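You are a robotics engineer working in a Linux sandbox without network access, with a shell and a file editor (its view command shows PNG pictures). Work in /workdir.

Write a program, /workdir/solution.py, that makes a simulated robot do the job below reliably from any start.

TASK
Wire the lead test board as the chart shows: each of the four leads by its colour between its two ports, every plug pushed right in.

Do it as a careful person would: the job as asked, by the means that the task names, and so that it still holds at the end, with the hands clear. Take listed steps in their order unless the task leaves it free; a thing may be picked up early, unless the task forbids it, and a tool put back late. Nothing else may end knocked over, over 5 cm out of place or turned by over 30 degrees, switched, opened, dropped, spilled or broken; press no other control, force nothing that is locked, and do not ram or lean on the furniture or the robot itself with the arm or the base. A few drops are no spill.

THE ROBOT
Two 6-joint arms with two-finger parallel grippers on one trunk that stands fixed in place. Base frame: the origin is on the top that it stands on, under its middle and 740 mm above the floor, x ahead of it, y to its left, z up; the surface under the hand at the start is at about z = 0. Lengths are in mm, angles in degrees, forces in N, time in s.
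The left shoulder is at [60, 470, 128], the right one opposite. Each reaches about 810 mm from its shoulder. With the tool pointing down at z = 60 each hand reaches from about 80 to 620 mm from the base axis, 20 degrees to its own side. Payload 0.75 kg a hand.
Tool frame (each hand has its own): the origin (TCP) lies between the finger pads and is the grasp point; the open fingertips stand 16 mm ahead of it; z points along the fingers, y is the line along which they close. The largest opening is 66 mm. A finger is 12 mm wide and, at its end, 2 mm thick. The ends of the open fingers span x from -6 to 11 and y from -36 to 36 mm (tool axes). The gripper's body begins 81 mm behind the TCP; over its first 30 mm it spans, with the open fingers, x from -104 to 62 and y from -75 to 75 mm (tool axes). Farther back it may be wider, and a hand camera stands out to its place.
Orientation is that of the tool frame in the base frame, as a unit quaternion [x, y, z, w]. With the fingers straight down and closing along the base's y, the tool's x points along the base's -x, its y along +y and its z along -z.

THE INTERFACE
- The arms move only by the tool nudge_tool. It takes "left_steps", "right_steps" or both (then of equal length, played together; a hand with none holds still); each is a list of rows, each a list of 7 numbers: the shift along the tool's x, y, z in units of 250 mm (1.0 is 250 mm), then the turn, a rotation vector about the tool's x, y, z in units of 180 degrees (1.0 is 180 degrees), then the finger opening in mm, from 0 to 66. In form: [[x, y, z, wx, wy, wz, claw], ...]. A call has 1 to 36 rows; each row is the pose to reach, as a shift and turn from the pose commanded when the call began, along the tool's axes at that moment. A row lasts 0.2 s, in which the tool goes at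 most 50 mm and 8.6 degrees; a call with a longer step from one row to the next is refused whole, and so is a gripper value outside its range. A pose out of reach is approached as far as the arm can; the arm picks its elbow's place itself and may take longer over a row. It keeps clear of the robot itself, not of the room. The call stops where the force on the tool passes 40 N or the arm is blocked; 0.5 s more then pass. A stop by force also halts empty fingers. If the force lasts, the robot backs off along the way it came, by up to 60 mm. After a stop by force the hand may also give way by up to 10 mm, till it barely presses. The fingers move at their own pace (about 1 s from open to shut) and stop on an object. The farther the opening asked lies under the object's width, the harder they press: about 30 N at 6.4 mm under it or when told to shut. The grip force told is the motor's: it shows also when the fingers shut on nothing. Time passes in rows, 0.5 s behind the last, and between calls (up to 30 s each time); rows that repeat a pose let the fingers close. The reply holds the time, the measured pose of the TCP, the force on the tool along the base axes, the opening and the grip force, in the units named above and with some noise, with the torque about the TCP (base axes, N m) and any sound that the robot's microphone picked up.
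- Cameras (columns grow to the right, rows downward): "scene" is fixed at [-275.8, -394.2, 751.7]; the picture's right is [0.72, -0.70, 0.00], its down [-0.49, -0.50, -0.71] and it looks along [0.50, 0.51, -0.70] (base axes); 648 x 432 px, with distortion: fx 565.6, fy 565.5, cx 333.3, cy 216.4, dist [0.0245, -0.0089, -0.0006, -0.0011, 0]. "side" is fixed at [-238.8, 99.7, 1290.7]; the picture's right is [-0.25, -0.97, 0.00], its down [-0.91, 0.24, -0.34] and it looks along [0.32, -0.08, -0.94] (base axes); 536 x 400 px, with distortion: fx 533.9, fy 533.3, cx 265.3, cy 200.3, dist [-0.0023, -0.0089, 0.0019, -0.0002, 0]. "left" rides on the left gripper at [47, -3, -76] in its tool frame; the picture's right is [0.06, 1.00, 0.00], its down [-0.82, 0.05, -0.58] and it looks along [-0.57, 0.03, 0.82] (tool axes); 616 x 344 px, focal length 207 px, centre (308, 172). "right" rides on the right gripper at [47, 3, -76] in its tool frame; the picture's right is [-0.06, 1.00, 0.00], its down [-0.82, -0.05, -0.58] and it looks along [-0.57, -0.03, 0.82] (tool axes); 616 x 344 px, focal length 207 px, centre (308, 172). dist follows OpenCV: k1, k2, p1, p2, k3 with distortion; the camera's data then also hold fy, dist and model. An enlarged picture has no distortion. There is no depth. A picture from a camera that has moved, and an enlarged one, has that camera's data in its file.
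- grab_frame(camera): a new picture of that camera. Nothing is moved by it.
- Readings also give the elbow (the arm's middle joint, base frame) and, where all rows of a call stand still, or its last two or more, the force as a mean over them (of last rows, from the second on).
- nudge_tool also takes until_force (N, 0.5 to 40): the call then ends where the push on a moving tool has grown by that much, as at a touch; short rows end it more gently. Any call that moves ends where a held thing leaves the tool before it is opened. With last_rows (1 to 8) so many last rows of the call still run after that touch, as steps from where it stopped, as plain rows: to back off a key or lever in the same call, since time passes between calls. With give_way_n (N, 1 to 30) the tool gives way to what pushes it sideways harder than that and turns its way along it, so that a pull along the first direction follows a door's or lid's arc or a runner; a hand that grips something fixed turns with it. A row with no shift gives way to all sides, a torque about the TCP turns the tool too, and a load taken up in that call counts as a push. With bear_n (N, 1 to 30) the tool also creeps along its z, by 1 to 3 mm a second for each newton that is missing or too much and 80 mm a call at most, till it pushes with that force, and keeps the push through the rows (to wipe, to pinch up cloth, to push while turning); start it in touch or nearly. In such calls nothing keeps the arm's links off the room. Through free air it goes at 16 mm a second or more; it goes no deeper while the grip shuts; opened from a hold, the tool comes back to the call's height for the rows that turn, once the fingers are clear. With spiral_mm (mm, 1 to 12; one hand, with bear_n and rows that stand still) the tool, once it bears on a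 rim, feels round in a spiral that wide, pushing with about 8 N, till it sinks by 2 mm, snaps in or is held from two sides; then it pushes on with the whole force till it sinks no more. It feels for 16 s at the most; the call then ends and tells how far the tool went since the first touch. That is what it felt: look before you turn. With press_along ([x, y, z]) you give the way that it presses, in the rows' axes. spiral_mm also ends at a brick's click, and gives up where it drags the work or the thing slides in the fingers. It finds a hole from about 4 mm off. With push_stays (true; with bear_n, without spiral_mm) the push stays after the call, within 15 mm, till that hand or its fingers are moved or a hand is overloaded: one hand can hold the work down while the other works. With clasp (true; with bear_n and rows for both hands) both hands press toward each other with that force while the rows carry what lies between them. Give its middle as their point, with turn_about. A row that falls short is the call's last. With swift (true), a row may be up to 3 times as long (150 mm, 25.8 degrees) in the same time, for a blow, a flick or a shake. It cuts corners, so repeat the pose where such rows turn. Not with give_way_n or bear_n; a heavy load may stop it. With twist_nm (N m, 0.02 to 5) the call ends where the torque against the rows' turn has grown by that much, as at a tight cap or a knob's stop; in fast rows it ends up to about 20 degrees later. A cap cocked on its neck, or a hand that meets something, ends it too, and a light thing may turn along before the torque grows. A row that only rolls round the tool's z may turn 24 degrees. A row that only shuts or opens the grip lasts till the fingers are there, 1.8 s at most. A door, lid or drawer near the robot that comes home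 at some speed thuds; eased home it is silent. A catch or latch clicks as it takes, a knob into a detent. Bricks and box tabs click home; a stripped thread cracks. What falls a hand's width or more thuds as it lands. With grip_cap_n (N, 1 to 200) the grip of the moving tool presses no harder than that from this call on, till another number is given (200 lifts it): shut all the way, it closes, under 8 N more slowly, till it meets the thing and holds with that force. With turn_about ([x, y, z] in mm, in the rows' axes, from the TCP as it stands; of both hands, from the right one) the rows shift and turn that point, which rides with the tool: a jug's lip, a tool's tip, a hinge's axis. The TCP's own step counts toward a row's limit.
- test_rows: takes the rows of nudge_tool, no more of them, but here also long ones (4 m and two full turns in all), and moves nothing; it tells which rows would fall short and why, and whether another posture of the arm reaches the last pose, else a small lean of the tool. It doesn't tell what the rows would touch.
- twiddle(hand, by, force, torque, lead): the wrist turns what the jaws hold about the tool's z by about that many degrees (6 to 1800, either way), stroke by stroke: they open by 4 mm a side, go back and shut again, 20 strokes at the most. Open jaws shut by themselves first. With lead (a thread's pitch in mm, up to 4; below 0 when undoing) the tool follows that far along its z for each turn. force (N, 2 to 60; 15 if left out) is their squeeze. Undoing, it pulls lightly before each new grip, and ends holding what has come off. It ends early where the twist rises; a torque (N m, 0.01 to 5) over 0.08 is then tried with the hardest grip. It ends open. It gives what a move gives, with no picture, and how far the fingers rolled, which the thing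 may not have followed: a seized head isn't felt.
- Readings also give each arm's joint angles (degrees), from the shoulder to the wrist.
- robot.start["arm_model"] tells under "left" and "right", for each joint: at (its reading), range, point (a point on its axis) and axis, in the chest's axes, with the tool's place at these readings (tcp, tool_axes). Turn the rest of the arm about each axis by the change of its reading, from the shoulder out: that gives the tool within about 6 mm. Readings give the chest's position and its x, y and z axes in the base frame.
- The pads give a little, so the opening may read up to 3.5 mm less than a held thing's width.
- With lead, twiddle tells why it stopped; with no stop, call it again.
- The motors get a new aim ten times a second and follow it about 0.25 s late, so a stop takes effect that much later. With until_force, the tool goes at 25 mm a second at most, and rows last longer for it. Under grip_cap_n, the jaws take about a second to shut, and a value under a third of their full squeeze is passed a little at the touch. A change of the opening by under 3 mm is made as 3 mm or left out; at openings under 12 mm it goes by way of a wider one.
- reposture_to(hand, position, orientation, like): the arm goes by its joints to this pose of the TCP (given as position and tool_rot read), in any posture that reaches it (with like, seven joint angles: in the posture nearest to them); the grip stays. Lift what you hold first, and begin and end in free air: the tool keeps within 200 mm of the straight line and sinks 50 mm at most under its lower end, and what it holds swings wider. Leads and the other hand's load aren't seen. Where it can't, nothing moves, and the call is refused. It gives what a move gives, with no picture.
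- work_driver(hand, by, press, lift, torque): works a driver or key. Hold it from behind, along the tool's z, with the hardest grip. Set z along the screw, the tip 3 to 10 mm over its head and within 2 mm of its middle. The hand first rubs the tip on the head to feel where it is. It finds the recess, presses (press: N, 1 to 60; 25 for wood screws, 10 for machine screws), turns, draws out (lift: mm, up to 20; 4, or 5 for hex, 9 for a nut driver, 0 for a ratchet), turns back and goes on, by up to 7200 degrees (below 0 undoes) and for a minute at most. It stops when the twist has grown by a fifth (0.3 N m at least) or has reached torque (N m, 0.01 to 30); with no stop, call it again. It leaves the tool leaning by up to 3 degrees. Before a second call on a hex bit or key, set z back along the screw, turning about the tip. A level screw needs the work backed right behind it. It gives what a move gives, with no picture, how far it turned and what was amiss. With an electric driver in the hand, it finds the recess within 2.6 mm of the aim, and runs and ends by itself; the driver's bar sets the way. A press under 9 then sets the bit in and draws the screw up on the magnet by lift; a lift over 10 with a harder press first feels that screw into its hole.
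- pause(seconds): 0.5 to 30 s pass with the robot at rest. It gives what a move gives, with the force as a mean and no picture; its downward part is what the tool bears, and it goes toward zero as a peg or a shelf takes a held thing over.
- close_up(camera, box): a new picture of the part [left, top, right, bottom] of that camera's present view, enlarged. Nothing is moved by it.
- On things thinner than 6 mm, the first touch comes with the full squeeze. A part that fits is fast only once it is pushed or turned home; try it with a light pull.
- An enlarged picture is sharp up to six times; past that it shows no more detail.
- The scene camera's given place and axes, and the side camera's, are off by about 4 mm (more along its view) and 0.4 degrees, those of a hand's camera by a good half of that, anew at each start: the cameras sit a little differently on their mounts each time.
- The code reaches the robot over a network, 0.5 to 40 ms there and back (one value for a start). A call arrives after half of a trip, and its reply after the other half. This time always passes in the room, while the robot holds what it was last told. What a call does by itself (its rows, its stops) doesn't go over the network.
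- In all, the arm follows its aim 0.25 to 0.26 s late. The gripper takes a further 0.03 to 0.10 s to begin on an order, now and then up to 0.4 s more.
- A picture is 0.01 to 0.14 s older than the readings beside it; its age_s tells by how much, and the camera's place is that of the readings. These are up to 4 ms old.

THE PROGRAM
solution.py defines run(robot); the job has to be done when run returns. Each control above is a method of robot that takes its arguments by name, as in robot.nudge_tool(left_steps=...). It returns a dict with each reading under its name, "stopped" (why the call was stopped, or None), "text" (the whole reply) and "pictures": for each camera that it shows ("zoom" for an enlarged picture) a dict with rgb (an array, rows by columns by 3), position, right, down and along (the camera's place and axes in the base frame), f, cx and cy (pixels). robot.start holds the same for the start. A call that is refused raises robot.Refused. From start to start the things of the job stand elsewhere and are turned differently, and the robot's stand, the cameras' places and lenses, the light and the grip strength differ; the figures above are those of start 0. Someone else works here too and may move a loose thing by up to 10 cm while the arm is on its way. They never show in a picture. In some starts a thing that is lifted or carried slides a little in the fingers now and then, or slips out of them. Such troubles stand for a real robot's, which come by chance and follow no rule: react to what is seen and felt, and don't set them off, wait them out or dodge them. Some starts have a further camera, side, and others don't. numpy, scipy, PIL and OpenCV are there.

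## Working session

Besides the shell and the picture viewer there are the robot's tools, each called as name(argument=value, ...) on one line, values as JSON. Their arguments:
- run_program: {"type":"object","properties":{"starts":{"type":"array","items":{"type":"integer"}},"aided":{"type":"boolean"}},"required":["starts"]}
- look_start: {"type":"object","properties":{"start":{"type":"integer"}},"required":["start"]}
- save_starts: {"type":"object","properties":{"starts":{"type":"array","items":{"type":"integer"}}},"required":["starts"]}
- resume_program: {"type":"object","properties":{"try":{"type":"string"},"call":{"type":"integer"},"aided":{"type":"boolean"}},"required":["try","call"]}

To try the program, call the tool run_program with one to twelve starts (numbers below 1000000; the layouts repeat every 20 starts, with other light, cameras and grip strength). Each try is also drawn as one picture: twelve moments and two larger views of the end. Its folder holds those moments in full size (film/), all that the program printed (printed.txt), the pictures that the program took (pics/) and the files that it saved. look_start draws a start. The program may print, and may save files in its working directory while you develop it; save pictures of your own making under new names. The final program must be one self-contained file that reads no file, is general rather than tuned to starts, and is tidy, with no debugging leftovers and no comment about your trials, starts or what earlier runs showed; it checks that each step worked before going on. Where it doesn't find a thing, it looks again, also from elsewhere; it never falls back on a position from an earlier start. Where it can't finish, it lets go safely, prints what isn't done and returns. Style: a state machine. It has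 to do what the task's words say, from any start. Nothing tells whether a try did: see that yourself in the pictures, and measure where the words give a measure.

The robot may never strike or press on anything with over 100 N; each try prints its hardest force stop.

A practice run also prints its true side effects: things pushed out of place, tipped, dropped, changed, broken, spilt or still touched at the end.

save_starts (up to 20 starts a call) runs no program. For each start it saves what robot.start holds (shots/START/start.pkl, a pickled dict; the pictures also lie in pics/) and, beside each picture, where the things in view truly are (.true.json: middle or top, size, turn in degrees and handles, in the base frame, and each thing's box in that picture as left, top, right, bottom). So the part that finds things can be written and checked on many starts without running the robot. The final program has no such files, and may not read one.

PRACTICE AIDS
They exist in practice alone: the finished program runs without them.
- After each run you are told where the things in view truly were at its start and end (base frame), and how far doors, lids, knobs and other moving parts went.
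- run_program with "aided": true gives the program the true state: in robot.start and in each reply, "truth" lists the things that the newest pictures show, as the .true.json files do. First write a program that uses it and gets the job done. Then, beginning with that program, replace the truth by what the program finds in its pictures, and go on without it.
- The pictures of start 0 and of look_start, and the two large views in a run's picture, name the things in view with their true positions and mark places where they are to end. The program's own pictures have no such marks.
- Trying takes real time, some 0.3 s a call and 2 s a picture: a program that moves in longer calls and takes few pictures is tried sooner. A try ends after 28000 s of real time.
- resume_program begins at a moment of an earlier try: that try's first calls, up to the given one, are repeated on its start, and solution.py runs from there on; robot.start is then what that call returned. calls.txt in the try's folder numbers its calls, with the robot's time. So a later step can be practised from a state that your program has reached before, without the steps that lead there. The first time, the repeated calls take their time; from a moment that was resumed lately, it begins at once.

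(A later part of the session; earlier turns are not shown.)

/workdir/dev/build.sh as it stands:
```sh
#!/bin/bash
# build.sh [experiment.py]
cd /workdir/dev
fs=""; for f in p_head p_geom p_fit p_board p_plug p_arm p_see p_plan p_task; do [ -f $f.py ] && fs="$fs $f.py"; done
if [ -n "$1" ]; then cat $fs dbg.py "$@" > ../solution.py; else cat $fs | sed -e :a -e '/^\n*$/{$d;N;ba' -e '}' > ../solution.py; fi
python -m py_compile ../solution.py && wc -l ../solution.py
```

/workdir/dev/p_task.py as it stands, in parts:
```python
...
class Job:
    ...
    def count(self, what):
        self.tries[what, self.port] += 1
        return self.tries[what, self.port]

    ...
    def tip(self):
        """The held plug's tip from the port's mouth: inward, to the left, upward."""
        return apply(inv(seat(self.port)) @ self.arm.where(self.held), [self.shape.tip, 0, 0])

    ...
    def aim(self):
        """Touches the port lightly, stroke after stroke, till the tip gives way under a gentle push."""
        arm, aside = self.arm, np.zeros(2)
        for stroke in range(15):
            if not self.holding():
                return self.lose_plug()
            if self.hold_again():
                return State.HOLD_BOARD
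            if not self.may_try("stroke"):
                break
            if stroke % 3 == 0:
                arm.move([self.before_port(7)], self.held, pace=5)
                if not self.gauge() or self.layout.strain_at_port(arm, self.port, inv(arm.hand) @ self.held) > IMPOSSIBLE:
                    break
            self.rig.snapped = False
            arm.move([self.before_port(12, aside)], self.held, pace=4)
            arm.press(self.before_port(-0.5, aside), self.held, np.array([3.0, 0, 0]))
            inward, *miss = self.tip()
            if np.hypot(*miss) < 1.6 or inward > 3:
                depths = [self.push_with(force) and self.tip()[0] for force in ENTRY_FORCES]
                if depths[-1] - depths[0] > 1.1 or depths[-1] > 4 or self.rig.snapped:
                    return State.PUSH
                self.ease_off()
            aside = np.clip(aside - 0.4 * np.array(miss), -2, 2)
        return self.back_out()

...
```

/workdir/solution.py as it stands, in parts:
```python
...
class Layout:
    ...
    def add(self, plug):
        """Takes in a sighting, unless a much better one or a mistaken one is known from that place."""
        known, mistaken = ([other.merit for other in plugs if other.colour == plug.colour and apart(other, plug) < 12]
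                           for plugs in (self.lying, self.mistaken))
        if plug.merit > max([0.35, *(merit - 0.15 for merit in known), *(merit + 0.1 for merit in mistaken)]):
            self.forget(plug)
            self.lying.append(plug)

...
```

```bash
cd /workdir/dev; python - <<'E'
s=open('p_task.py').read()
def rep(a,b):
    global s
    assert s.count(a)==1,(s.count(a),a); s=s.replace(a,b)
rep('''        arm, aside = self.arm, np.zeros(2)
''','''        arm, aside = self.arm, np.array([0, -0.5])      # a pushing hand rides up a little
        face = 3.0                                      # the depth that is read where the tip meets the housing
''')
rep('''            inward, *miss = self.tip()
''','''            inward, *miss = self.tip()
            face = min(face, inward)
''')
rep('''depths[-1] > 4 or self.rig.snapped''','''depths[-1] > max(4, face + 2) or self.rig.snapped''')
open('p_task.py','w').write(s)
E
./build.sh; cd ..; python -m pyflakes solution.py 2>&1 | head; awk 'length>120{print FILENAME":"FNR": "length}' solution.py | wc -l; awk 'length>120{print FNR": "$0}' solution.py; python - <<'E'
import re,ast
s=open('/workdir/solution.py').read(); t=ast.parse(s); names=set()
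for n in ast.walk(t):
    if isinstance(n,(ast.FunctionDef,ast.ClassDef)): names.add(n.name)
    if isinstance(n,ast.Name) and isinstance(n.ctx,ast.Store) and n.id.isupper(): names.add(n.id)
    if isinstance(n,ast.Attribute) and isinstance(n.ctx,ast.Store): names.add(n.attr)
    if isinstance(n,ast.alias): names.add(n.asname or n.name)
print([n for n in names if len(re.findall(r'\b'+n+r'\b',s))<2])
for f in ast.walk(t):
    if isinstance(f,ast.FunctionDef):
        st={n.id for n in ast.walk(f) if isinstance(n,ast.Name) and isinstance(n.ctx,ast.Store)}|{a.arg for a in f.args.args}; ld={n.id for n in ast.walk(f) if isinstance(n,ast.Name) and isinstance(n.ctx,ast.Load)}
        if st-ld-{'_','self'}: print(f.name,st-ld)
E
sed -n '1,/^class Fit/p' dev/p_fit.py
```

```text
1746 ../solution.py
python3.13: No module named pyflakes
16
396:         parts.append((line_points((way * x, -y, BOARD_TOP), (way * x, y, BOARD_TOP), 70), [0, 1, 0], [way, 0, 0], STEP, 0.6))
397:         parts.append((line_points((-x, way * y, BOARD_TOP), (x, way * y, BOARD_TOP), 30), [1, 0, 0], [0, way, 0], STEP, 0.6))
399:     in_shade = (outline.point[:, 2] < BOARD_TOP + 4) & (np.abs(outline.point[:, 0] - 110) < 43) & (np.abs(outline.point[:, 1]) < 330)
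482:             parts.append((np.array([x, 0, 0]) + radius * out, np.cross([1, 0, 0], out), out + [3 * way, 0, 0], STEP, slack))
512: FINGER_BULGE = np.array([[18, 23, -31], [29.5, 22, -48], [29.5, 25, -52], [26, 27.5, -55.5], [21, 27.5, -60], [16, 29, -73]])
560:         upper, fore, hand = np.linalg.norm(np.diff([*points[[1, 3, 5]], start["arm_model"][side]["tcp"]], axis=0), axis=1)
591:         shoulder = -math.atan2(wrist[2], math.hypot(*wrist[:2])) - math.atan2(fore * math.sin(elbow), upper + fore * math.cos(elbow))
649:             data = self.rig.robot.close_up(camera=self.side, box=np.r_[middle - half, middle + half].tolist())["pictures"]["zoom"]
703:         """Takes in a reading. In free air, and after a stop, the command is reckoned anew from where the joints stand."""
763:         goals = [lifted(pose, TRAVEL_HEIGHT - pose[2, 3]) for pose in (self.where(part), goal) if pose[2, 3] < TRAVEL_HEIGHT]
786:         last = commands[-1] + twists.T @ np.r_[force, np.cross((tool @ self.mount @ part)[:3, 3], force)] / JOINT_STIFFNESS
936:     pixels = picture.project(apply(inv(camera) @ pose, [[x, 0, 0] for x in (-shape.body - 8, -shape.body / 2, 6)]))[None]
1091:         """How awkward this pose of a hand is: 0 if easy, IMPOSSIBLE or more if out of reach or in the way of a thing."""
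1163:         for device, share, yaw, tilt in itertools.product(DEVICES, (-1, -0.5, 0, 0.5, 1), (0, 20, 40, 55), (20, 30, 40)):
1331:         """Takes a picture and places the arm by the board in it. If the board has gone, the scene camera tells where."""
1648:                 if not self.gauge() or self.layout.strain_at_port(arm, self.port, inv(arm.hand) @ self.held) > IMPOSSIBLE:
['check_seat', 'push_home', 'carry', 'release', 'survey', 'finish', 'choose', 'hold_board', 'inspect']
# ---------------------------------------------------------------- pictures and outline fitting

STEP, BRIGHT, DARK, LINE = range(4)     # any colour step, brighter inside, darker inside, thin dark line


class Picture:
    """A camera picture with its lens; `hidden` marks the pixels that are not to be used."""

    def __init__(self, data):
        self.rgb = np.asarray(data["rgb"])
        self.height, self.width = self.rgb.shape[:2]
        self.focal = np.array([data["f"], data.get("fy") or data["f"]], float)
        self.centre = np.array([data["cx"], data["cy"]], float) + PIXEL_SHIFT
        self.dist = data.get("dist")
        axes = np.column_stack([data["right"], data["down"], data["along"]])
        self.pose = frame(data["position"], Rotation.from_matrix(axes).as_matrix())
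        self.hidden = np.zeros((self.height, self.width), np.uint8)
        self.smooth = cv2.GaussianBlur(self.rgb.astype(np.float32), (0, 0), 0.7)
        self.log, self.tints = np.log(self.smooth + 25), {}

    def project(self, points):
        flat = points[..., :2] / np.maximum(points[..., 2:], 1e-3)
        if self.dist is not None:
            k1, k2, p1, p2 = self.dist[:4]
            x, y = np.clip(flat[..., 0], -1.2, 1.2), np.clip(flat[..., 1], -1.2, 1.2)
            rr = x * x + y * y
            flat = flat + np.stack([x * rr * (k1 + k2 * rr) + 2 * p1 * x * y + p2 * (rr + 2 * x * x),
                                    y * rr * (k1 + k2 * rr) + 2 * p2 * x * y + p1 * (rr + 2 * y * y)], -1)
        return flat * self.focal + self.centre

    def sample(self, image, pixels, outside=0):
        pixels = np.clip(pixels, -1e4, 1e4).astype(np.float32)
        return cv2.remap(image, pixels[..., 0], pixels[..., 1], cv2.INTER_LINEAR,
                         borderMode=cv2.BORDER_CONSTANT, borderValue=outside)

    def shows(self, pixels):
        return self.sample(self.hidden, pixels, outside=255) == 0


class Outline:
    """Points on visible edges, with the way along the edge, the way outward, its kind and its slack in mm."""

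    def __init__(self, parts):
        parts = [p for p in parts if len(p[0])] or [(np.zeros((0, 3)), [0, 0, 1], [0, 0, 1], STEP, 1)]
        self.point, self.along, self.out = (
            np.vstack([np.broadcast_to(p[i], p[0].shape) for p in parts]).astype(float) for i in range(3))
        self.kind, self.slack = (np.concatenate([np.full(len(p[0]), p[i]) for p in parts]) for i in (3, 4))

    def keep(self, mask):
        self.__dict__ = {name: value[mask] for name, value in self.__dict__.items()}
        return self

    def join(self, other):
        self.__dict__ = {name: np.concatenate([value, other.__dict__[name]]) for name, value in self.__dict__.items()}
        return self


def line_points(start, end, count):
    share = (np.arange(count)[:, None] + 0.5) / count
    return np.asarray(start, float) * (1 - share) + np.asarray(end, float) * share


def box_outline(low, high, radius, eye, gap, kind, slack, creases=False):
    """The silhouette of a box with rounded edges as seen from `eye`."""
    low, high, axes = np.asarray(low) + radius, np.asarray(high) - radius, np.eye(3)
    parts = []
    for a, (b, c) in enumerate(((1, 2), (0, 2), (0, 1))):
        for side_b, side_c in ((-1, -1), (-1, 1), (1, -1), (1, 1)):
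            start = low.copy()
            start[b], start[c] = (high if side_b > 0 else low)[b], (high if side_c > 0 else low)[c]
            toward = (eye - start) * (1 - axes[a])
            facing = int(side_b * toward[b] > radius) + int(side_c * toward[c] > radius)
            corner = unit(side_b * axes[b] + side_c * axes[c])
            length = high[a] - low[a]
            points = line_points(start, start + length * axes[a], max(2, round(length / gap)))
            if facing == 1:
                out = unit(np.cross(axes[a], toward))
                out *= np.sign(out @ corner)
                parts.append((points + radius * out, axes[a], out, kind, slack))
            elif facing == 2 and creases:
                parts.append((points + radius * corner, axes[a], np.cross(axes[a], toward), STEP, 3 * slack))
    return parts


def sight_meets_box(points, eye, low, high, upto=np.inf):
    """Whether the sight line through each point meets the box; with upto=1, before it gets to the point."""
    ray = points - eye
    ray = np.where(np.abs(ray) < 1e-9, 1e-9, ray)
    first, second = (np.asarray(low) - eye) / ray, (np.asarray(high) - eye) / ray
    enter, leave = np.minimum(first, second).max(1), np.maximum(first, second).min(1)
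    return (enter < leave) & (enter < upto) & (leave > 0)


class Profiles:
    """Edge strength across each outline point, and how a step of the pose shifts the point (in pixels)."""

    def __init__(self, picture, pose, outline, basis, tint):
        seen = apply(pose, outline.point)
        pixel = picture.project(seen)
        usable = (seen[:, 2] > 15) & (picture.shows(pixel[None])[0] if len(seen) else False)
        self.count = int(np.sum(usable))
        if not self.count:
            return
        self.outline, seen, pixel = outline.keep(usable), seen[usable], pixel[usable]
        along = unit(picture.project(seen + 0.1 * outline.along @ pose[:3, :3].T) - pixel)
        out = picture.project(seen + 0.1 * unit(outline.out) @ pose[:3, :3].T) - pixel
        normal = along[:, ::-1] * [1, -1]
        normal *= np.where((normal * out).sum(1, keepdims=True) < 0, -1, 1)
        scale = picture.focal[0] / seen[:, 2:]
        push = scale * np.c_[normal, -(normal * seen[:, :2]).sum(1) / seen[:, 2]]
        self.pixel, self.normal, self.jacobian = pixel, normal, np.c_[push, np.cross(seen, push)]
        self.sigma = np.hypot(0.35, outline.slack * scale[:, 0])
        doubt = np.linalg.norm(self.jacobian @ basis, axis=1)
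        self.reach = int(np.clip(3 * np.percentile(doubt, 80) + 4, 5, 160))
        grid = pixel[:, None] + np.arange(-self.reach, self.reach + 1)[:, None] * normal[:, None]
        image = picture.log if tint is None else tint
        values = sum(picture.sample(image, grid + k * along[:, None]) for k in (-1.2, 0, 1.2)) / 3
        self.strength = self.edge_strength(values, outline.kind[:, None], scale)
        clear = picture.shows(grid).astype(np.uint8)
        self.strength *= cv2.erode(clear, np.ones((1, 7), np.uint8), borderValue=0)

    @staticmethod
    def edge_strength(values, kind, scale):
        fall = np.roll(values, 1, 1) - np.roll(values, -1, 1)
        if values.ndim == 2:
            return np.maximum(fall, 0).astype(np.float32)
        grey, width = values.mean(2), int(np.clip(0.5 * np.median(scale), 2, 4))
        line = np.minimum(np.roll(grey, width, 1), np.roll(grey, -width, 1)) - grey
        strength = np.select([kind == STEP, kind == BRIGHT, kind == DARK],
                             [np.sqrt((fall ** 2).mean(2) + 3 * fall.var(2)), fall.mean(2), -fall.mean(2)], 1.5 * line)
        return np.maximum(strength, 0).astype(np.float32)

    def evidence(self, shifts, blur):
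        """Summed edge evidence for each column of pixel shifts."""
        level = self.strength ** 2 / (self.strength ** 2 + 0.09 ** 2)
        level = cv2.dilate(level, np.ones((1, 2 * int(blur) + 1), np.uint8))
        level = cv2.GaussianBlur(level, (2 * int(2 * blur) + 3, 1), blur)
        level -= level.mean(1, keepdims=True) * 0.7
        level[:, [0, -1]] = 0
        index = np.clip(np.rint(shifts).astype(int) + self.reach, 0, 2 * self.reach)
        return np.take_along_axis(level, index, 1).sum(0)

    def peaks(self, expected, slack):
        """The likeliest edge near each expected shift: its place and its strength."""
        s, rows = self.strength, np.arange(self.count)
        before, after = np.roll(s, 1, 1), np.roll(s, -1, 1)
        distance = np.arange(-self.reach, self.reach + 1) - expected[:, None]
        merit = s * ((s >= before) & (s > after)) * np.exp(-0.5 * (distance / (slack + self.sigma[:, None])) ** 2)
        best = merit.argmax(1)
        left, top, right = before[rows, best], s[rows, best], after[rows, best]
        place = best - self.reach + 0.5 * (left - right) / np.minimum(left - 2 * top + right, -1e-6)
        return place, np.where(merit[rows, best] > 0.004, top, 0)


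class Fit:
```

```bash
cd /workdir; ls; ls dev; wc -l solution.py; awk 'length>120 {print FILENAME": "FNR": "length}' dev/p_*.py; grep -n "creases" dev/p_*.py
```

```text
__pycache__
dev
pics
runs
shots
solution.py
start0
v
PL.pkl
V3.pkl
V4.pkl
V5.pkl
a2.py
a3.py
ba1.py
ba2.py
ba3.py
ba4.py
ba_model.py
build.sh
cal1.py
cal2.py
chartset.py
dbg.py
depth.py
dk1.py
dk2.py
dk3.py
dk4.py
dl.py
drop.py
e1.py
e2.py
e3.py
e4.py
e5.py
e9.py
explib.py
fing1.py
g1.py
hc.py
kin.py
lag1.py
lag2.py
lag3.py
lag4.py
lag5.py
lag6.py
mont.py
odd.sh
off.py
p_arm.py
p_board.py
p_fit.py
p_geom.py
p_head.py
p_plan.py
p_plug.py
p_see.py
p_task.py
plug1.py
plug2.py
pv.py
rect0.py
shove.py
st1.py
st2.py
st3.py
st4.py
st5.py
st6.py
t_board.py
t_board2.py
t_chart.py
t_chart2.py
t_col.py
t_fing.py
t_fing2.py
t_odd.py
t_plan.py
t_plan2.py
t_rail.py
t_seat.py
t_see.py
t_tail.py
top.py
touch.py
trace.py
x1.py
x2.py
x3.py
x4.py
x5.py
x6.py
x7.py
x8.py
x9.py
xl.py
1746 solution.py
dev/p_arm.py: 8: 125
dev/p_arm.py: 56: 122
dev/p_arm.py: 87: 133
dev/p_arm.py: 145: 130
dev/p_arm.py: 199: 122
dev/p_arm.py: 259: 125
dev/p_arm.py: 282: 123
dev/p_board.py: 67: 125
dev/p_board.py: 68: 125
dev/p_board.py: 70: 133
dev/p_plan.py: 93: 121
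dev/p_plan.py: 165: 121
dev/p_plug.py: 62: 124
dev/p_see.py: 95: 121
dev/p_task.py: 155: 121
dev/p_task.py: 472: 122
dev/p_fit.py:63:def box_outline(low, high, radius, eye, gap, kind, slack, creases=False):
dev/p_fit.py:80:            elif facing == 2 and creases:
```

```bash
cd /workdir; sed -n 1,420p solution.py
```

```text
"""Wires the lead test board as its chart shows.

The board, the plugs and the fingers are measured by fitting their outlines to pictures. One hand
holds the board down while the other pushes a plug home. A plug that its hand can't bring to the
port is set down within the other hand's reach. The class Job at the end is the state machine.
"""
import copy
import itertools
import math
from collections import Counter, namedtuple
from enum import Enum

import cv2
import numpy as np
from scipy.linalg import expm
from scipy.spatial.transform import Rotation

PIXEL_SHIFT = -0.5      # pixel centres lie at half numbers in the cameras' data


# ---------------------------------------------------------------- rigid motions

def rot(axis, angle):
    """Rotation matrix about coordinate axis 0, 1 or 2 (radians)."""
    c, s = math.cos(angle), math.sin(angle)
    return np.array([[[1, 0, 0], [0, c, -s], [0, s, c]],
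                     [[c, 0, s], [0, 1, 0], [-s, 0, c]],
                     [[c, -s, 0], [s, c, 0], [0, 0, 1]]][axis], float)


def frame(position=(0, 0, 0), rotation=np.eye(3)):
    pose = np.eye(4)
    pose[:3, :3], pose[:3, 3] = rotation, position
    return pose


def inv(pose):
    return frame(-pose[:3, :3].T @ pose[:3, 3], pose[:3, :3].T)


def apply(pose, points):
    return np.asarray(points, float) @ pose[:3, :3].T + pose[:3, 3]


def rolled(pose, degrees):
    return pose @ frame(rotation=rot(0, math.radians(degrees)))


def lifted(pose, height):
    return frame((0, 0, height)) @ pose


def distance(first, second):
    return np.linalg.norm(first[:3, 3] - second[:3, 3])


def small(step):
    """The motion for a 6-vector of shift and rotation vector."""
    return frame(step[:3], cv2.Rodrigues(np.array(step[3:], float))[0])


def screw(step):
    """Like `small`, but a turn about a far point stays a turn about that point however large it is."""
    x, y, z, a, b, c = step
    return expm(np.array([[0, -c, b, x], [c, 0, -a, y], [-b, a, 0, z], [0, 0, 0, 0]]))


def step_of(pose):
    return np.r_[pose[:3, 3], Rotation.from_matrix(pose[:3, :3]).as_rotvec()]


def adjoint(pose):
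    """Carries a small step from a frame into the frame that `pose` is given in."""
    r, (x, y, z) = pose[:3, :3], pose[:3, 3]
    return np.block([[r, np.array([[0, -z, y], [z, 0, -x], [-y, x, 0]]) @ r], [np.zeros((3, 3)), r]])


def spread(shift, turn):
    """Square root of a covariance, from standard deviations in mm and degrees."""
    return np.diag(np.r_[np.broadcast_to(shift, 3), np.radians(np.broadcast_to(turn, 3))].astype(float))


def root(covariance):
    values, vectors = np.linalg.eigh(covariance)
    return vectors * np.sqrt(np.maximum(values, 0))


def unit(vectors):
    return vectors / np.maximum(np.linalg.norm(vectors, axis=-1, keepdims=True), 1e-9)


def heading(pose):
    return math.atan2(pose[1, 0], pose[0, 0])


def wrap(angle):
    return (angle + np.pi) % (2 * np.pi) - np.pi


# ---------------------------------------------------------------- pictures and outline fitting

STEP, BRIGHT, DARK, LINE = range(4)     # any colour step, brighter inside, darker inside, thin dark line


class Picture:
    """A camera picture with its lens; `hidden` marks the pixels that are not to be used."""

    def __init__(self, data):
        self.rgb = np.asarray(data["rgb"])
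        self.height, self.width = self.rgb.shape[:2]
        self.focal = np.array([data["f"], data.get("fy") or data["f"]], float)
        self.centre = np.array([data["cx"], data["cy"]], float) + PIXEL_SHIFT
        self.dist = data.get("dist")
        axes = np.column_stack([data["right"], data["down"], data["along"]])
        self.pose = frame(data["position"], Rotation.from_matrix(axes).as_matrix())
        self.hidden = np.zeros((self.height, self.width), np.uint8)
        self.smooth = cv2.GaussianBlur(self.rgb.astype(np.float32), (0, 0), 0.7)
        self.log, self.tints = np.log(self.smooth + 25), {}

    def project(self, points):
        flat = points[..., :2] / np.maximum(points[..., 2:], 1e-3)
        if self.dist is not None:
            k1, k2, p1, p2 = self.dist[:4]
            x, y = np.clip(flat[..., 0], -1.2, 1.2), np.clip(flat[..., 1], -1.2, 1.2)
            rr = x * x + y * y
            flat = flat + np.stack([x * rr * (k1 + k2 * rr) + 2 * p1 * x * y + p2 * (rr + 2 * x * x),
                                    y * rr * (k1 + k2 * rr) + 2 * p2 * x * y + p1 * (rr + 2 * y * y)], -1)
        return flat * self.focal + self.centre

    def sample(self, image, pixels, outside=0):
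        pixels = np.clip(pixels, -1e4, 1e4).astype(np.float32)
        return cv2.remap(image, pixels[..., 0], pixels[..., 1], cv2.INTER_LINEAR,
                         borderMode=cv2.BORDER_CONSTANT, borderValue=outside)

    def shows(self, pixels):
        return self.sample(self.hidden, pixels, outside=255) == 0


class Outline:
    """Points on visible edges, with the way along the edge, the way outward, its kind and its slack in mm."""

    def __init__(self, parts):
        parts = [p for p in parts if len(p[0])] or [(np.zeros((0, 3)), [0, 0, 1], [0, 0, 1], STEP, 1)]
        self.point, self.along, self.out = (
            np.vstack([np.broadcast_to(p[i], p[0].shape) for p in parts]).astype(float) for i in range(3))
        self.kind, self.slack = (np.concatenate([np.full(len(p[0]), p[i]) for p in parts]) for i in (3, 4))

    def keep(self, mask):
        self.__dict__ = {name: value[mask] for name, value in self.__dict__.items()}
        return self

    def join(self, other):
        self.__dict__ = {name: np.concatenate([value, other.__dict__[name]]) for name, value in self.__dict__.items()}
        return self


def line_points(start, end, count):
    share = (np.arange(count)[:, None] + 0.5) / count
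    return np.asarray(start, float) * (1 - share) + np.asarray(end, float) * share


def box_outline(low, high, radius, eye, gap, kind, slack, creases=False):
    """The silhouette of a box with rounded edges as seen from `eye`."""
    low, high, axes = np.asarray(low) + radius, np.asarray(high) - radius, np.eye(3)
    parts = []
    for a, (b, c) in enumerate(((1, 2), (0, 2), (0, 1))):
        for side_b, side_c in ((-1, -1), (-1, 1), (1, -1), (1, 1)):
            start = low.copy()
            start[b], start[c] = (high if side_b > 0 else low)[b], (high if side_c > 0 else low)[c]
            toward = (eye - start) * (1 - axes[a])
            facing = int(side_b * toward[b] > radius) + int(side_c * toward[c] > radius)
            corner = unit(side_b * axes[b] + side_c * axes[c])
            length = high[a] - low[a]
            points = line_points(start, start + length * axes[a], max(2, round(length / gap)))
            if facing == 1:
                out = unit(np.cross(axes[a], toward))
                out *= np.sign(out @ corner)
                parts.append((points + radius * out, axes[a], out, kind, slack))
            elif facing == 2 and creases:
                parts.append((points + radius * corner, axes[a], np.cross(axes[a], toward), STEP, 3 * slack))
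    return parts


def sight_meets_box(points, eye, low, high, upto=np.inf):
    """Whether the sight line through each point meets the box; with upto=1, before it gets to the point."""
    ray = points - eye
    ray = np.where(np.abs(ray) < 1e-9, 1e-9, ray)
    first, second = (np.asarray(low) - eye) / ray, (np.asarray(high) - eye) / ray
    enter, leave = np.minimum(first, second).max(1), np.maximum(first, second).min(1)
    return (enter < leave) & (enter < upto) & (leave > 0)


class Profiles:
    """Edge strength across each outline point, and how a step of the pose shifts the point (in pixels)."""

    def __init__(self, picture, pose, outline, basis, tint):
        seen = apply(pose, outline.point)
        pixel = picture.project(seen)
        usable = (seen[:, 2] > 15) & (picture.shows(pixel[None])[0] if len(seen) else False)
        self.count = int(np.sum(usable))
        if not self.count:
            return
        self.outline, seen, pixel = outline.keep(usable), seen[usable], pixel[usable]
        along = unit(picture.project(seen + 0.1 * outline.along @ pose[:3, :3].T) - pixel)
        out = picture.project(seen + 0.1 * unit(outline.out) @ pose[:3, :3].T) - pixel
        normal = along[:, ::-1] * [1, -1]
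        normal *= np.where((normal * out).sum(1, keepdims=True) < 0, -1, 1)
        scale = picture.focal[0] / seen[:, 2:]
        push = scale * np.c_[normal, -(normal * seen[:, :2]).sum(1) / seen[:, 2]]
        self.pixel, self.normal, self.jacobian = pixel, normal, np.c_[push, np.cross(seen, push)]
        self.sigma = np.hypot(0.35, outline.slack * scale[:, 0])
        doubt = np.linalg.norm(self.jacobian @ basis, axis=1)
        self.reach = int(np.clip(3 * np.percentile(doubt, 80) + 4, 5, 160))
        grid = pixel[:, None] + np.arange(-self.reach, self.reach + 1)[:, None] * normal[:, None]
        image = picture.log if tint is None else tint
        values = sum(picture.sample(image, grid + k * along[:, None]) for k in (-1.2, 0, 1.2)) / 3
        self.strength = self.edge_strength(values, outline.kind[:, None], scale)
        clear = picture.shows(grid).astype(np.uint8)
        self.strength *= cv2.erode(clear, np.ones((1, 7), np.uint8), borderValue=0)

    @staticmethod
    def edge_strength(values, kind, scale):
        fall = np.roll(values, 1, 1) - np.roll(values, -1, 1)
        if values.ndim == 2:
            return np.maximum(fall, 0).astype(np.float32)
        grey, width = values.mean(2), int(np.clip(0.5 * np.median(scale), 2, 4))
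        line = np.minimum(np.roll(grey, width, 1), np.roll(grey, -width, 1)) - grey
        strength = np.select([kind == STEP, kind == BRIGHT, kind == DARK],
                             [np.sqrt((fall ** 2).mean(2) + 3 * fall.var(2)), fall.mean(2), -fall.mean(2)], 1.5 * line)
        return np.maximum(strength, 0).astype(np.float32)

    def evidence(self, shifts, blur):
        """Summed edge evidence for each column of pixel shifts."""
        level = self.strength ** 2 / (self.strength ** 2 + 0.09 ** 2)
        level = cv2.dilate(level, np.ones((1, 2 * int(blur) + 1), np.uint8))
        level = cv2.GaussianBlur(level, (2 * int(2 * blur) + 3, 1), blur)
        level -= level.mean(1, keepdims=True) * 0.7
        level[:, [0, -1]] = 0
        index = np.clip(np.rint(shifts).astype(int) + self.reach, 0, 2 * self.reach)
        return np.take_along_axis(level, index, 1).sum(0)

    def peaks(self, expected, slack):
        """The likeliest edge near each expected shift: its place and its strength."""
        s, rows = self.strength, np.arange(self.count)
        before, after = np.roll(s, 1, 1), np.roll(s, -1, 1)
        distance = np.arange(-self.reach, self.reach + 1) - expected[:, None]
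        merit = s * ((s >= before) & (s > after)) * np.exp(-0.5 * (distance / (slack + self.sigma[:, None])) ** 2)
        best = merit.argmax(1)
        left, top, right = before[rows, best], s[rows, best], after[rows, best]
        place = best - self.reach + 0.5 * (left - right) / np.minimum(left - 2 * top + right, -1e-6)
        return place, np.where(merit[rows, best] > 0.004, top, 0)


class Fit:
    """Fits a model's outline, given by `model(eye, picture)`, to pictures.

    `pose` is the guess, and the columns of `basis` are one standard deviation of its error. Both
    are given in the camera's frame, or in the frame that `cameras` are given in. With `tints` the
    edges are those of a coloured thing, which blur may let look larger all round.
    """

    def __init__(self, pictures, model, pose, basis, tints=None, cameras=None):
        self.views = list(zip(pictures, tints or itertools.repeat(None), cameras or itertools.repeat(np.eye(4))))
        self.model, self.guess, self.basis, self.swell = model, pose, basis, 1.5 if tints else 0.0
        self.pose, self.state = pose, np.zeros(basis.shape[1])
        self.good, self.merit, self.information = np.zeros(0, bool), 0.0, np.zeros((6, 6))
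        random = np.random.default_rng(0)
        for narrowing in (1.0, 0.35):
            self.search(random, narrowing)
        for slack in (2.5, 1.2, 0.8):
            self.refine(slack)
        self.matched, self.surprise = int(self.good.sum()), float(np.linalg.norm(self.state))
        self.support = self.matched / max(len(self.good), 1)

    def measure(self, basis):
        sets = []
        for picture, tint, camera in self.views:
            pose, into = inv(camera) @ self.pose, adjoint(inv(camera))
            profiles = Profiles(picture, pose, self.model(inv(pose)[:3, 3], picture), into @ basis, tint)
            if profiles.count:
                profiles.jacobian = profiles.jacobian @ into
                sets.append(profiles)
        return sets

    def move_to(self, state):
        self.state, self.pose = state, screw(self.basis @ state) @ self.guess

    def search(self, random, narrowing):
        """Annealed random search for the pose whose outline meets most edges."""
        sets = self.measure(self.basis * narrowing)
        if not sets:
            return
        gains = [s.jacobian @ self.basis for s in sets]
        size = len(self.state)
        cloud = 1.3 * narrowing * random.standard_normal((2500, size))
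        cloud[0] = 0
        weight = 0.003 * sum(s.count for s in sets)
        for stage in range(6):
            shifts = [gain @ cloud.T for gain in gains]
            blurs = [max(0.8, 0.07 * 0.6 ** stage * s.reach) for s in sets]
            score = sum(s.evidence(shift, blur) for s, shift, blur in zip(sets, shifts, blurs))
            best = cloud[np.argsort(weight * ((cloud + self.state) ** 2).sum(1) - score)[:40]]
            floor = (0.1 * narrowing * 0.6 ** stage) ** 2 * np.eye(size)
            jitter = np.linalg.cholesky(0.3 * np.cov(best.T) + floor)
            parents = best[(40 * random.random(900) ** 2).astype(int)]
            cloud = np.vstack([best, parents + random.standard_normal((900, size)) @ jitter.T])
        self.move_to(self.state + best[0])

    def refine(self, slack):
        """Robust least squares on the nearest edges; the last unknown is the swell in pixels."""
        self.sets = self.measure(self.basis * 0.02)
        if not self.sets:
            self.good, self.merit = np.zeros(0, bool), 0.0
            return
        jacobian, sigma = np.vstack([s.jacobian for s in self.sets]), np.concatenate([s.sigma for s in self.sets])
        gain = np.c_[jacobian @ self.basis, np.full(len(sigma), self.swell)]
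        change, ends = np.zeros(gain.shape[1]), np.cumsum([s.count for s in self.sets])[:-1]
        for _ in range(5):
            expected = gain @ change
            place, strength = np.hstack([s.peaks(part, slack) for s, part in zip(self.sets, np.split(expected, ends))])
            miss = (place - expected) / (sigma + 0.4 * slack)
            trust = strength ** 2 / (strength ** 2 + 0.05 ** 2) / (1 + 0.5 * miss ** 2) ** 2
            weight = 0.25 * trust / sigma ** 2
            normal = (gain.T * weight) @ gain + np.eye(len(change))
            change = np.linalg.solve(normal, gain.T @ (weight * place) - np.r_[self.state, 0])
        self.information, self.good, self.merit = (jacobian.T * weight) @ jacobian, trust > 0.25, float(trust.mean())
        self.move_to(self.state + change[:-1])


# ---------------------------------------------------------------- the test board
# Board frame: origin under the board's middle, x toward the devices, y to the left, z up.

BOARD_HALF, BOARD_TOP = (155.0, 370.0), 8.0
FACE_X, PORT_Z, PORT_PITCH = 70.0, 40.0, 54.0

Device = namedtuple("Device", "name y width top depth ports")
Port = namedtuple("Port", "name kind y device")
DEVICES = (Device("METER", 245.3, 98.6, 92.9, 69, (("IN", "narrow"), ("OUT", "wide"))),
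           Device("POWER PACK", 90.1, 138.5, 102.7, 74, (("OUT A", "wide"), ("OUT B", "wide"))),
           Device("PHONE DOCK", -80, 119.4, 83.3, 74, (("POWER", "barrel"), ("AUDIO", "jack"))),
           Device("SPEAKER", -245.2, 128.6, 138, 75, (("POWER", "narrow"), ("AUX", "jack"))))
PORTS = [Port(f"{device.name} {name}", kind, device.y + side * PORT_PITCH / 2, device)
         for device in DEVICES for side, (name, kind) in zip((1, -1), device.ports)]
OPENINGS = {"wide": (13.1, 5.4), "narrow": (9.5, 3.5), "barrel": (6.2,), "jack": (4.2,)}
HOUSINGS = [(np.array([FACE_X, d.y - d.width / 2, BOARD_TOP]), np.array([FACE_X + d.depth, d.y + d.width / 2, d.top]))
            for d in DEVICES]
DOCK_PAD, DOCK_REST = ((83.1, -34, 83.3), (83.1, -126, 83.3)), ((112, -120, 70), (140, -40, 122))


def seat(port):
    """The pose of a plug that is right in."""
    return frame((FACE_X, port.y, PORT_Z))


def panel_outline(y, z, size, corner, gap, kind, slack):
    """A rectangle (width, height) or a circle (diameter,) on the devices' front plane."""
    if len(size) == 1:
        count = max(4, round(math.pi * size[0] / gap))
        angle = (np.arange(count) + 0.5) * 2 * np.pi / count
        out = np.c_[0 * angle, np.cos(angle), np.sin(angle)]
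        return [(np.array([FACE_X, y, z]) + out * size[0] / 2, np.cross([1, 0, 0], out), out, kind, slack)]
    parts = []
    for along, out, length, distance in (([0, 1, 0], [0, 0, 1], *size), ([0, 0, 1], [0, 1, 0], *size[::-1])):
        half = np.multiply(along, length / 2 - corner)
        for way in (np.array(out), -np.array(out)):
            middle = np.array([FACE_X, y, z]) + way * distance / 2
            count = max(1, round((length - 2 * corner) / gap))
            parts.append((line_points(middle - half, middle + half, count), along, way, kind, slack))
    return parts


def board_outline(eye, picture):
    """The board's rim, the housings, and what is printed on their fronts."""
    parts = []
    for index, (device, (low, high)) in enumerate(zip(DEVICES, HOUSINGS)):
        pixel = np.linalg.norm(eye - [FACE_X, device.y, PORT_Z]) / picture.focal[0]
        parts += box_outline(low, high, 3.5, eye, max(3.0, 7 * pixel), STEP, 0.5)
        if eye[0] > FACE_X - 10:
            continue
        gap = max(0.9, 3.5 * pixel)
        for port in PORTS[2 * index:2 * index + 2]:
            if device.name != "PHONE DOCK":
                parts += panel_outline(port.y, PORT_Z, (22.6, 14.7), 3, 1.3 * gap, BRIGHT, 0.12)
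            elif pixel < 0.45:
                parts += panel_outline(port.y, PORT_Z, (22.4, 14.4), 3, 1.3 * gap, LINE, 0.08)
            parts += panel_outline(port.y, PORT_Z, OPENINGS[port.kind], 0.7, gap, DARK, 0.08)
        if device.name == "METER":
            parts += panel_outline(device.y, 77.1, (72.5, 20.4), 3, 2.5 * gap, BRIGHT, 0.15)
        if device.name == "PHONE DOCK" and eye[2] > device.top + 5:
            parts.append((line_points(*DOCK_PAD, round(25 / gap)), [0, 1, 0], [-1, 0, -0.3], DARK, 0.2))
        if device.name == "POWER PACK":
            for lamp in range(4):
                parts += panel_outline(device.y + 16 * (lamp - 1.5), 83.5, (5.3,), 0, 2 * gap, BRIGHT, 0.15)
    x, y = BOARD_HALF
    for way in (1, -1):
        parts.append((line_points((way * x, -y, BOARD_TOP), (way * x, y, BOARD_TOP), 70), [0, 1, 0], [way, 0, 0], STEP, 0.6))
        parts.append((line_points((-x, way * y, BOARD_TOP), (x, way * y, BOARD_TOP), 30), [1, 0, 0], [0, way, 0], STEP, 0.6))
    outline = Outline(parts)
    in_shade = (outline.point[:, 2] < BOARD_TOP + 4) & (np.abs(outline.point[:, 0] - 110) < 43) & (np.abs(outline.point[:, 1]) < 330)
    outline.slack[in_shade] = 2.5
    hidden = sight_meets_box(outline.point, eye, *DOCK_REST, upto=1)
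    for low, high in HOUSINGS:
        hidden |= sight_meets_box(outline.point, eye, low + 1.7, high - 1.7, upto=1)
    return outline.keep(~hidden)


def find_board(picture):
    """Searches the table in front of the robot; gives the board's pose in the base frame and the fit."""
    fits = []
    for x in range(230, 430, 60):
        for y in range(-180, 181, 60):
            pose = inv(picture.pose) @ frame((x, y, 0))
            fits.append(Fit([picture], board_outline, pose, adjoint(pose) @ spread((24, 24, 4), (0.3, 0.3, 3))))
    fits.sort(key=lambda fit: -fit.matched)
    fits = [Fit([picture], board_outline, fit.pose, adjoint(fit.pose) @ spread(6, (0.4, 0.4, 1.5))) for fit in fits[:4]]
    best = max(fits, key=lambda fit: fit.matched)
    pose = picture.pose @ best.pose
    return frame((*pose[:2, 3], 0), rot(2, heading(pose))), best
```

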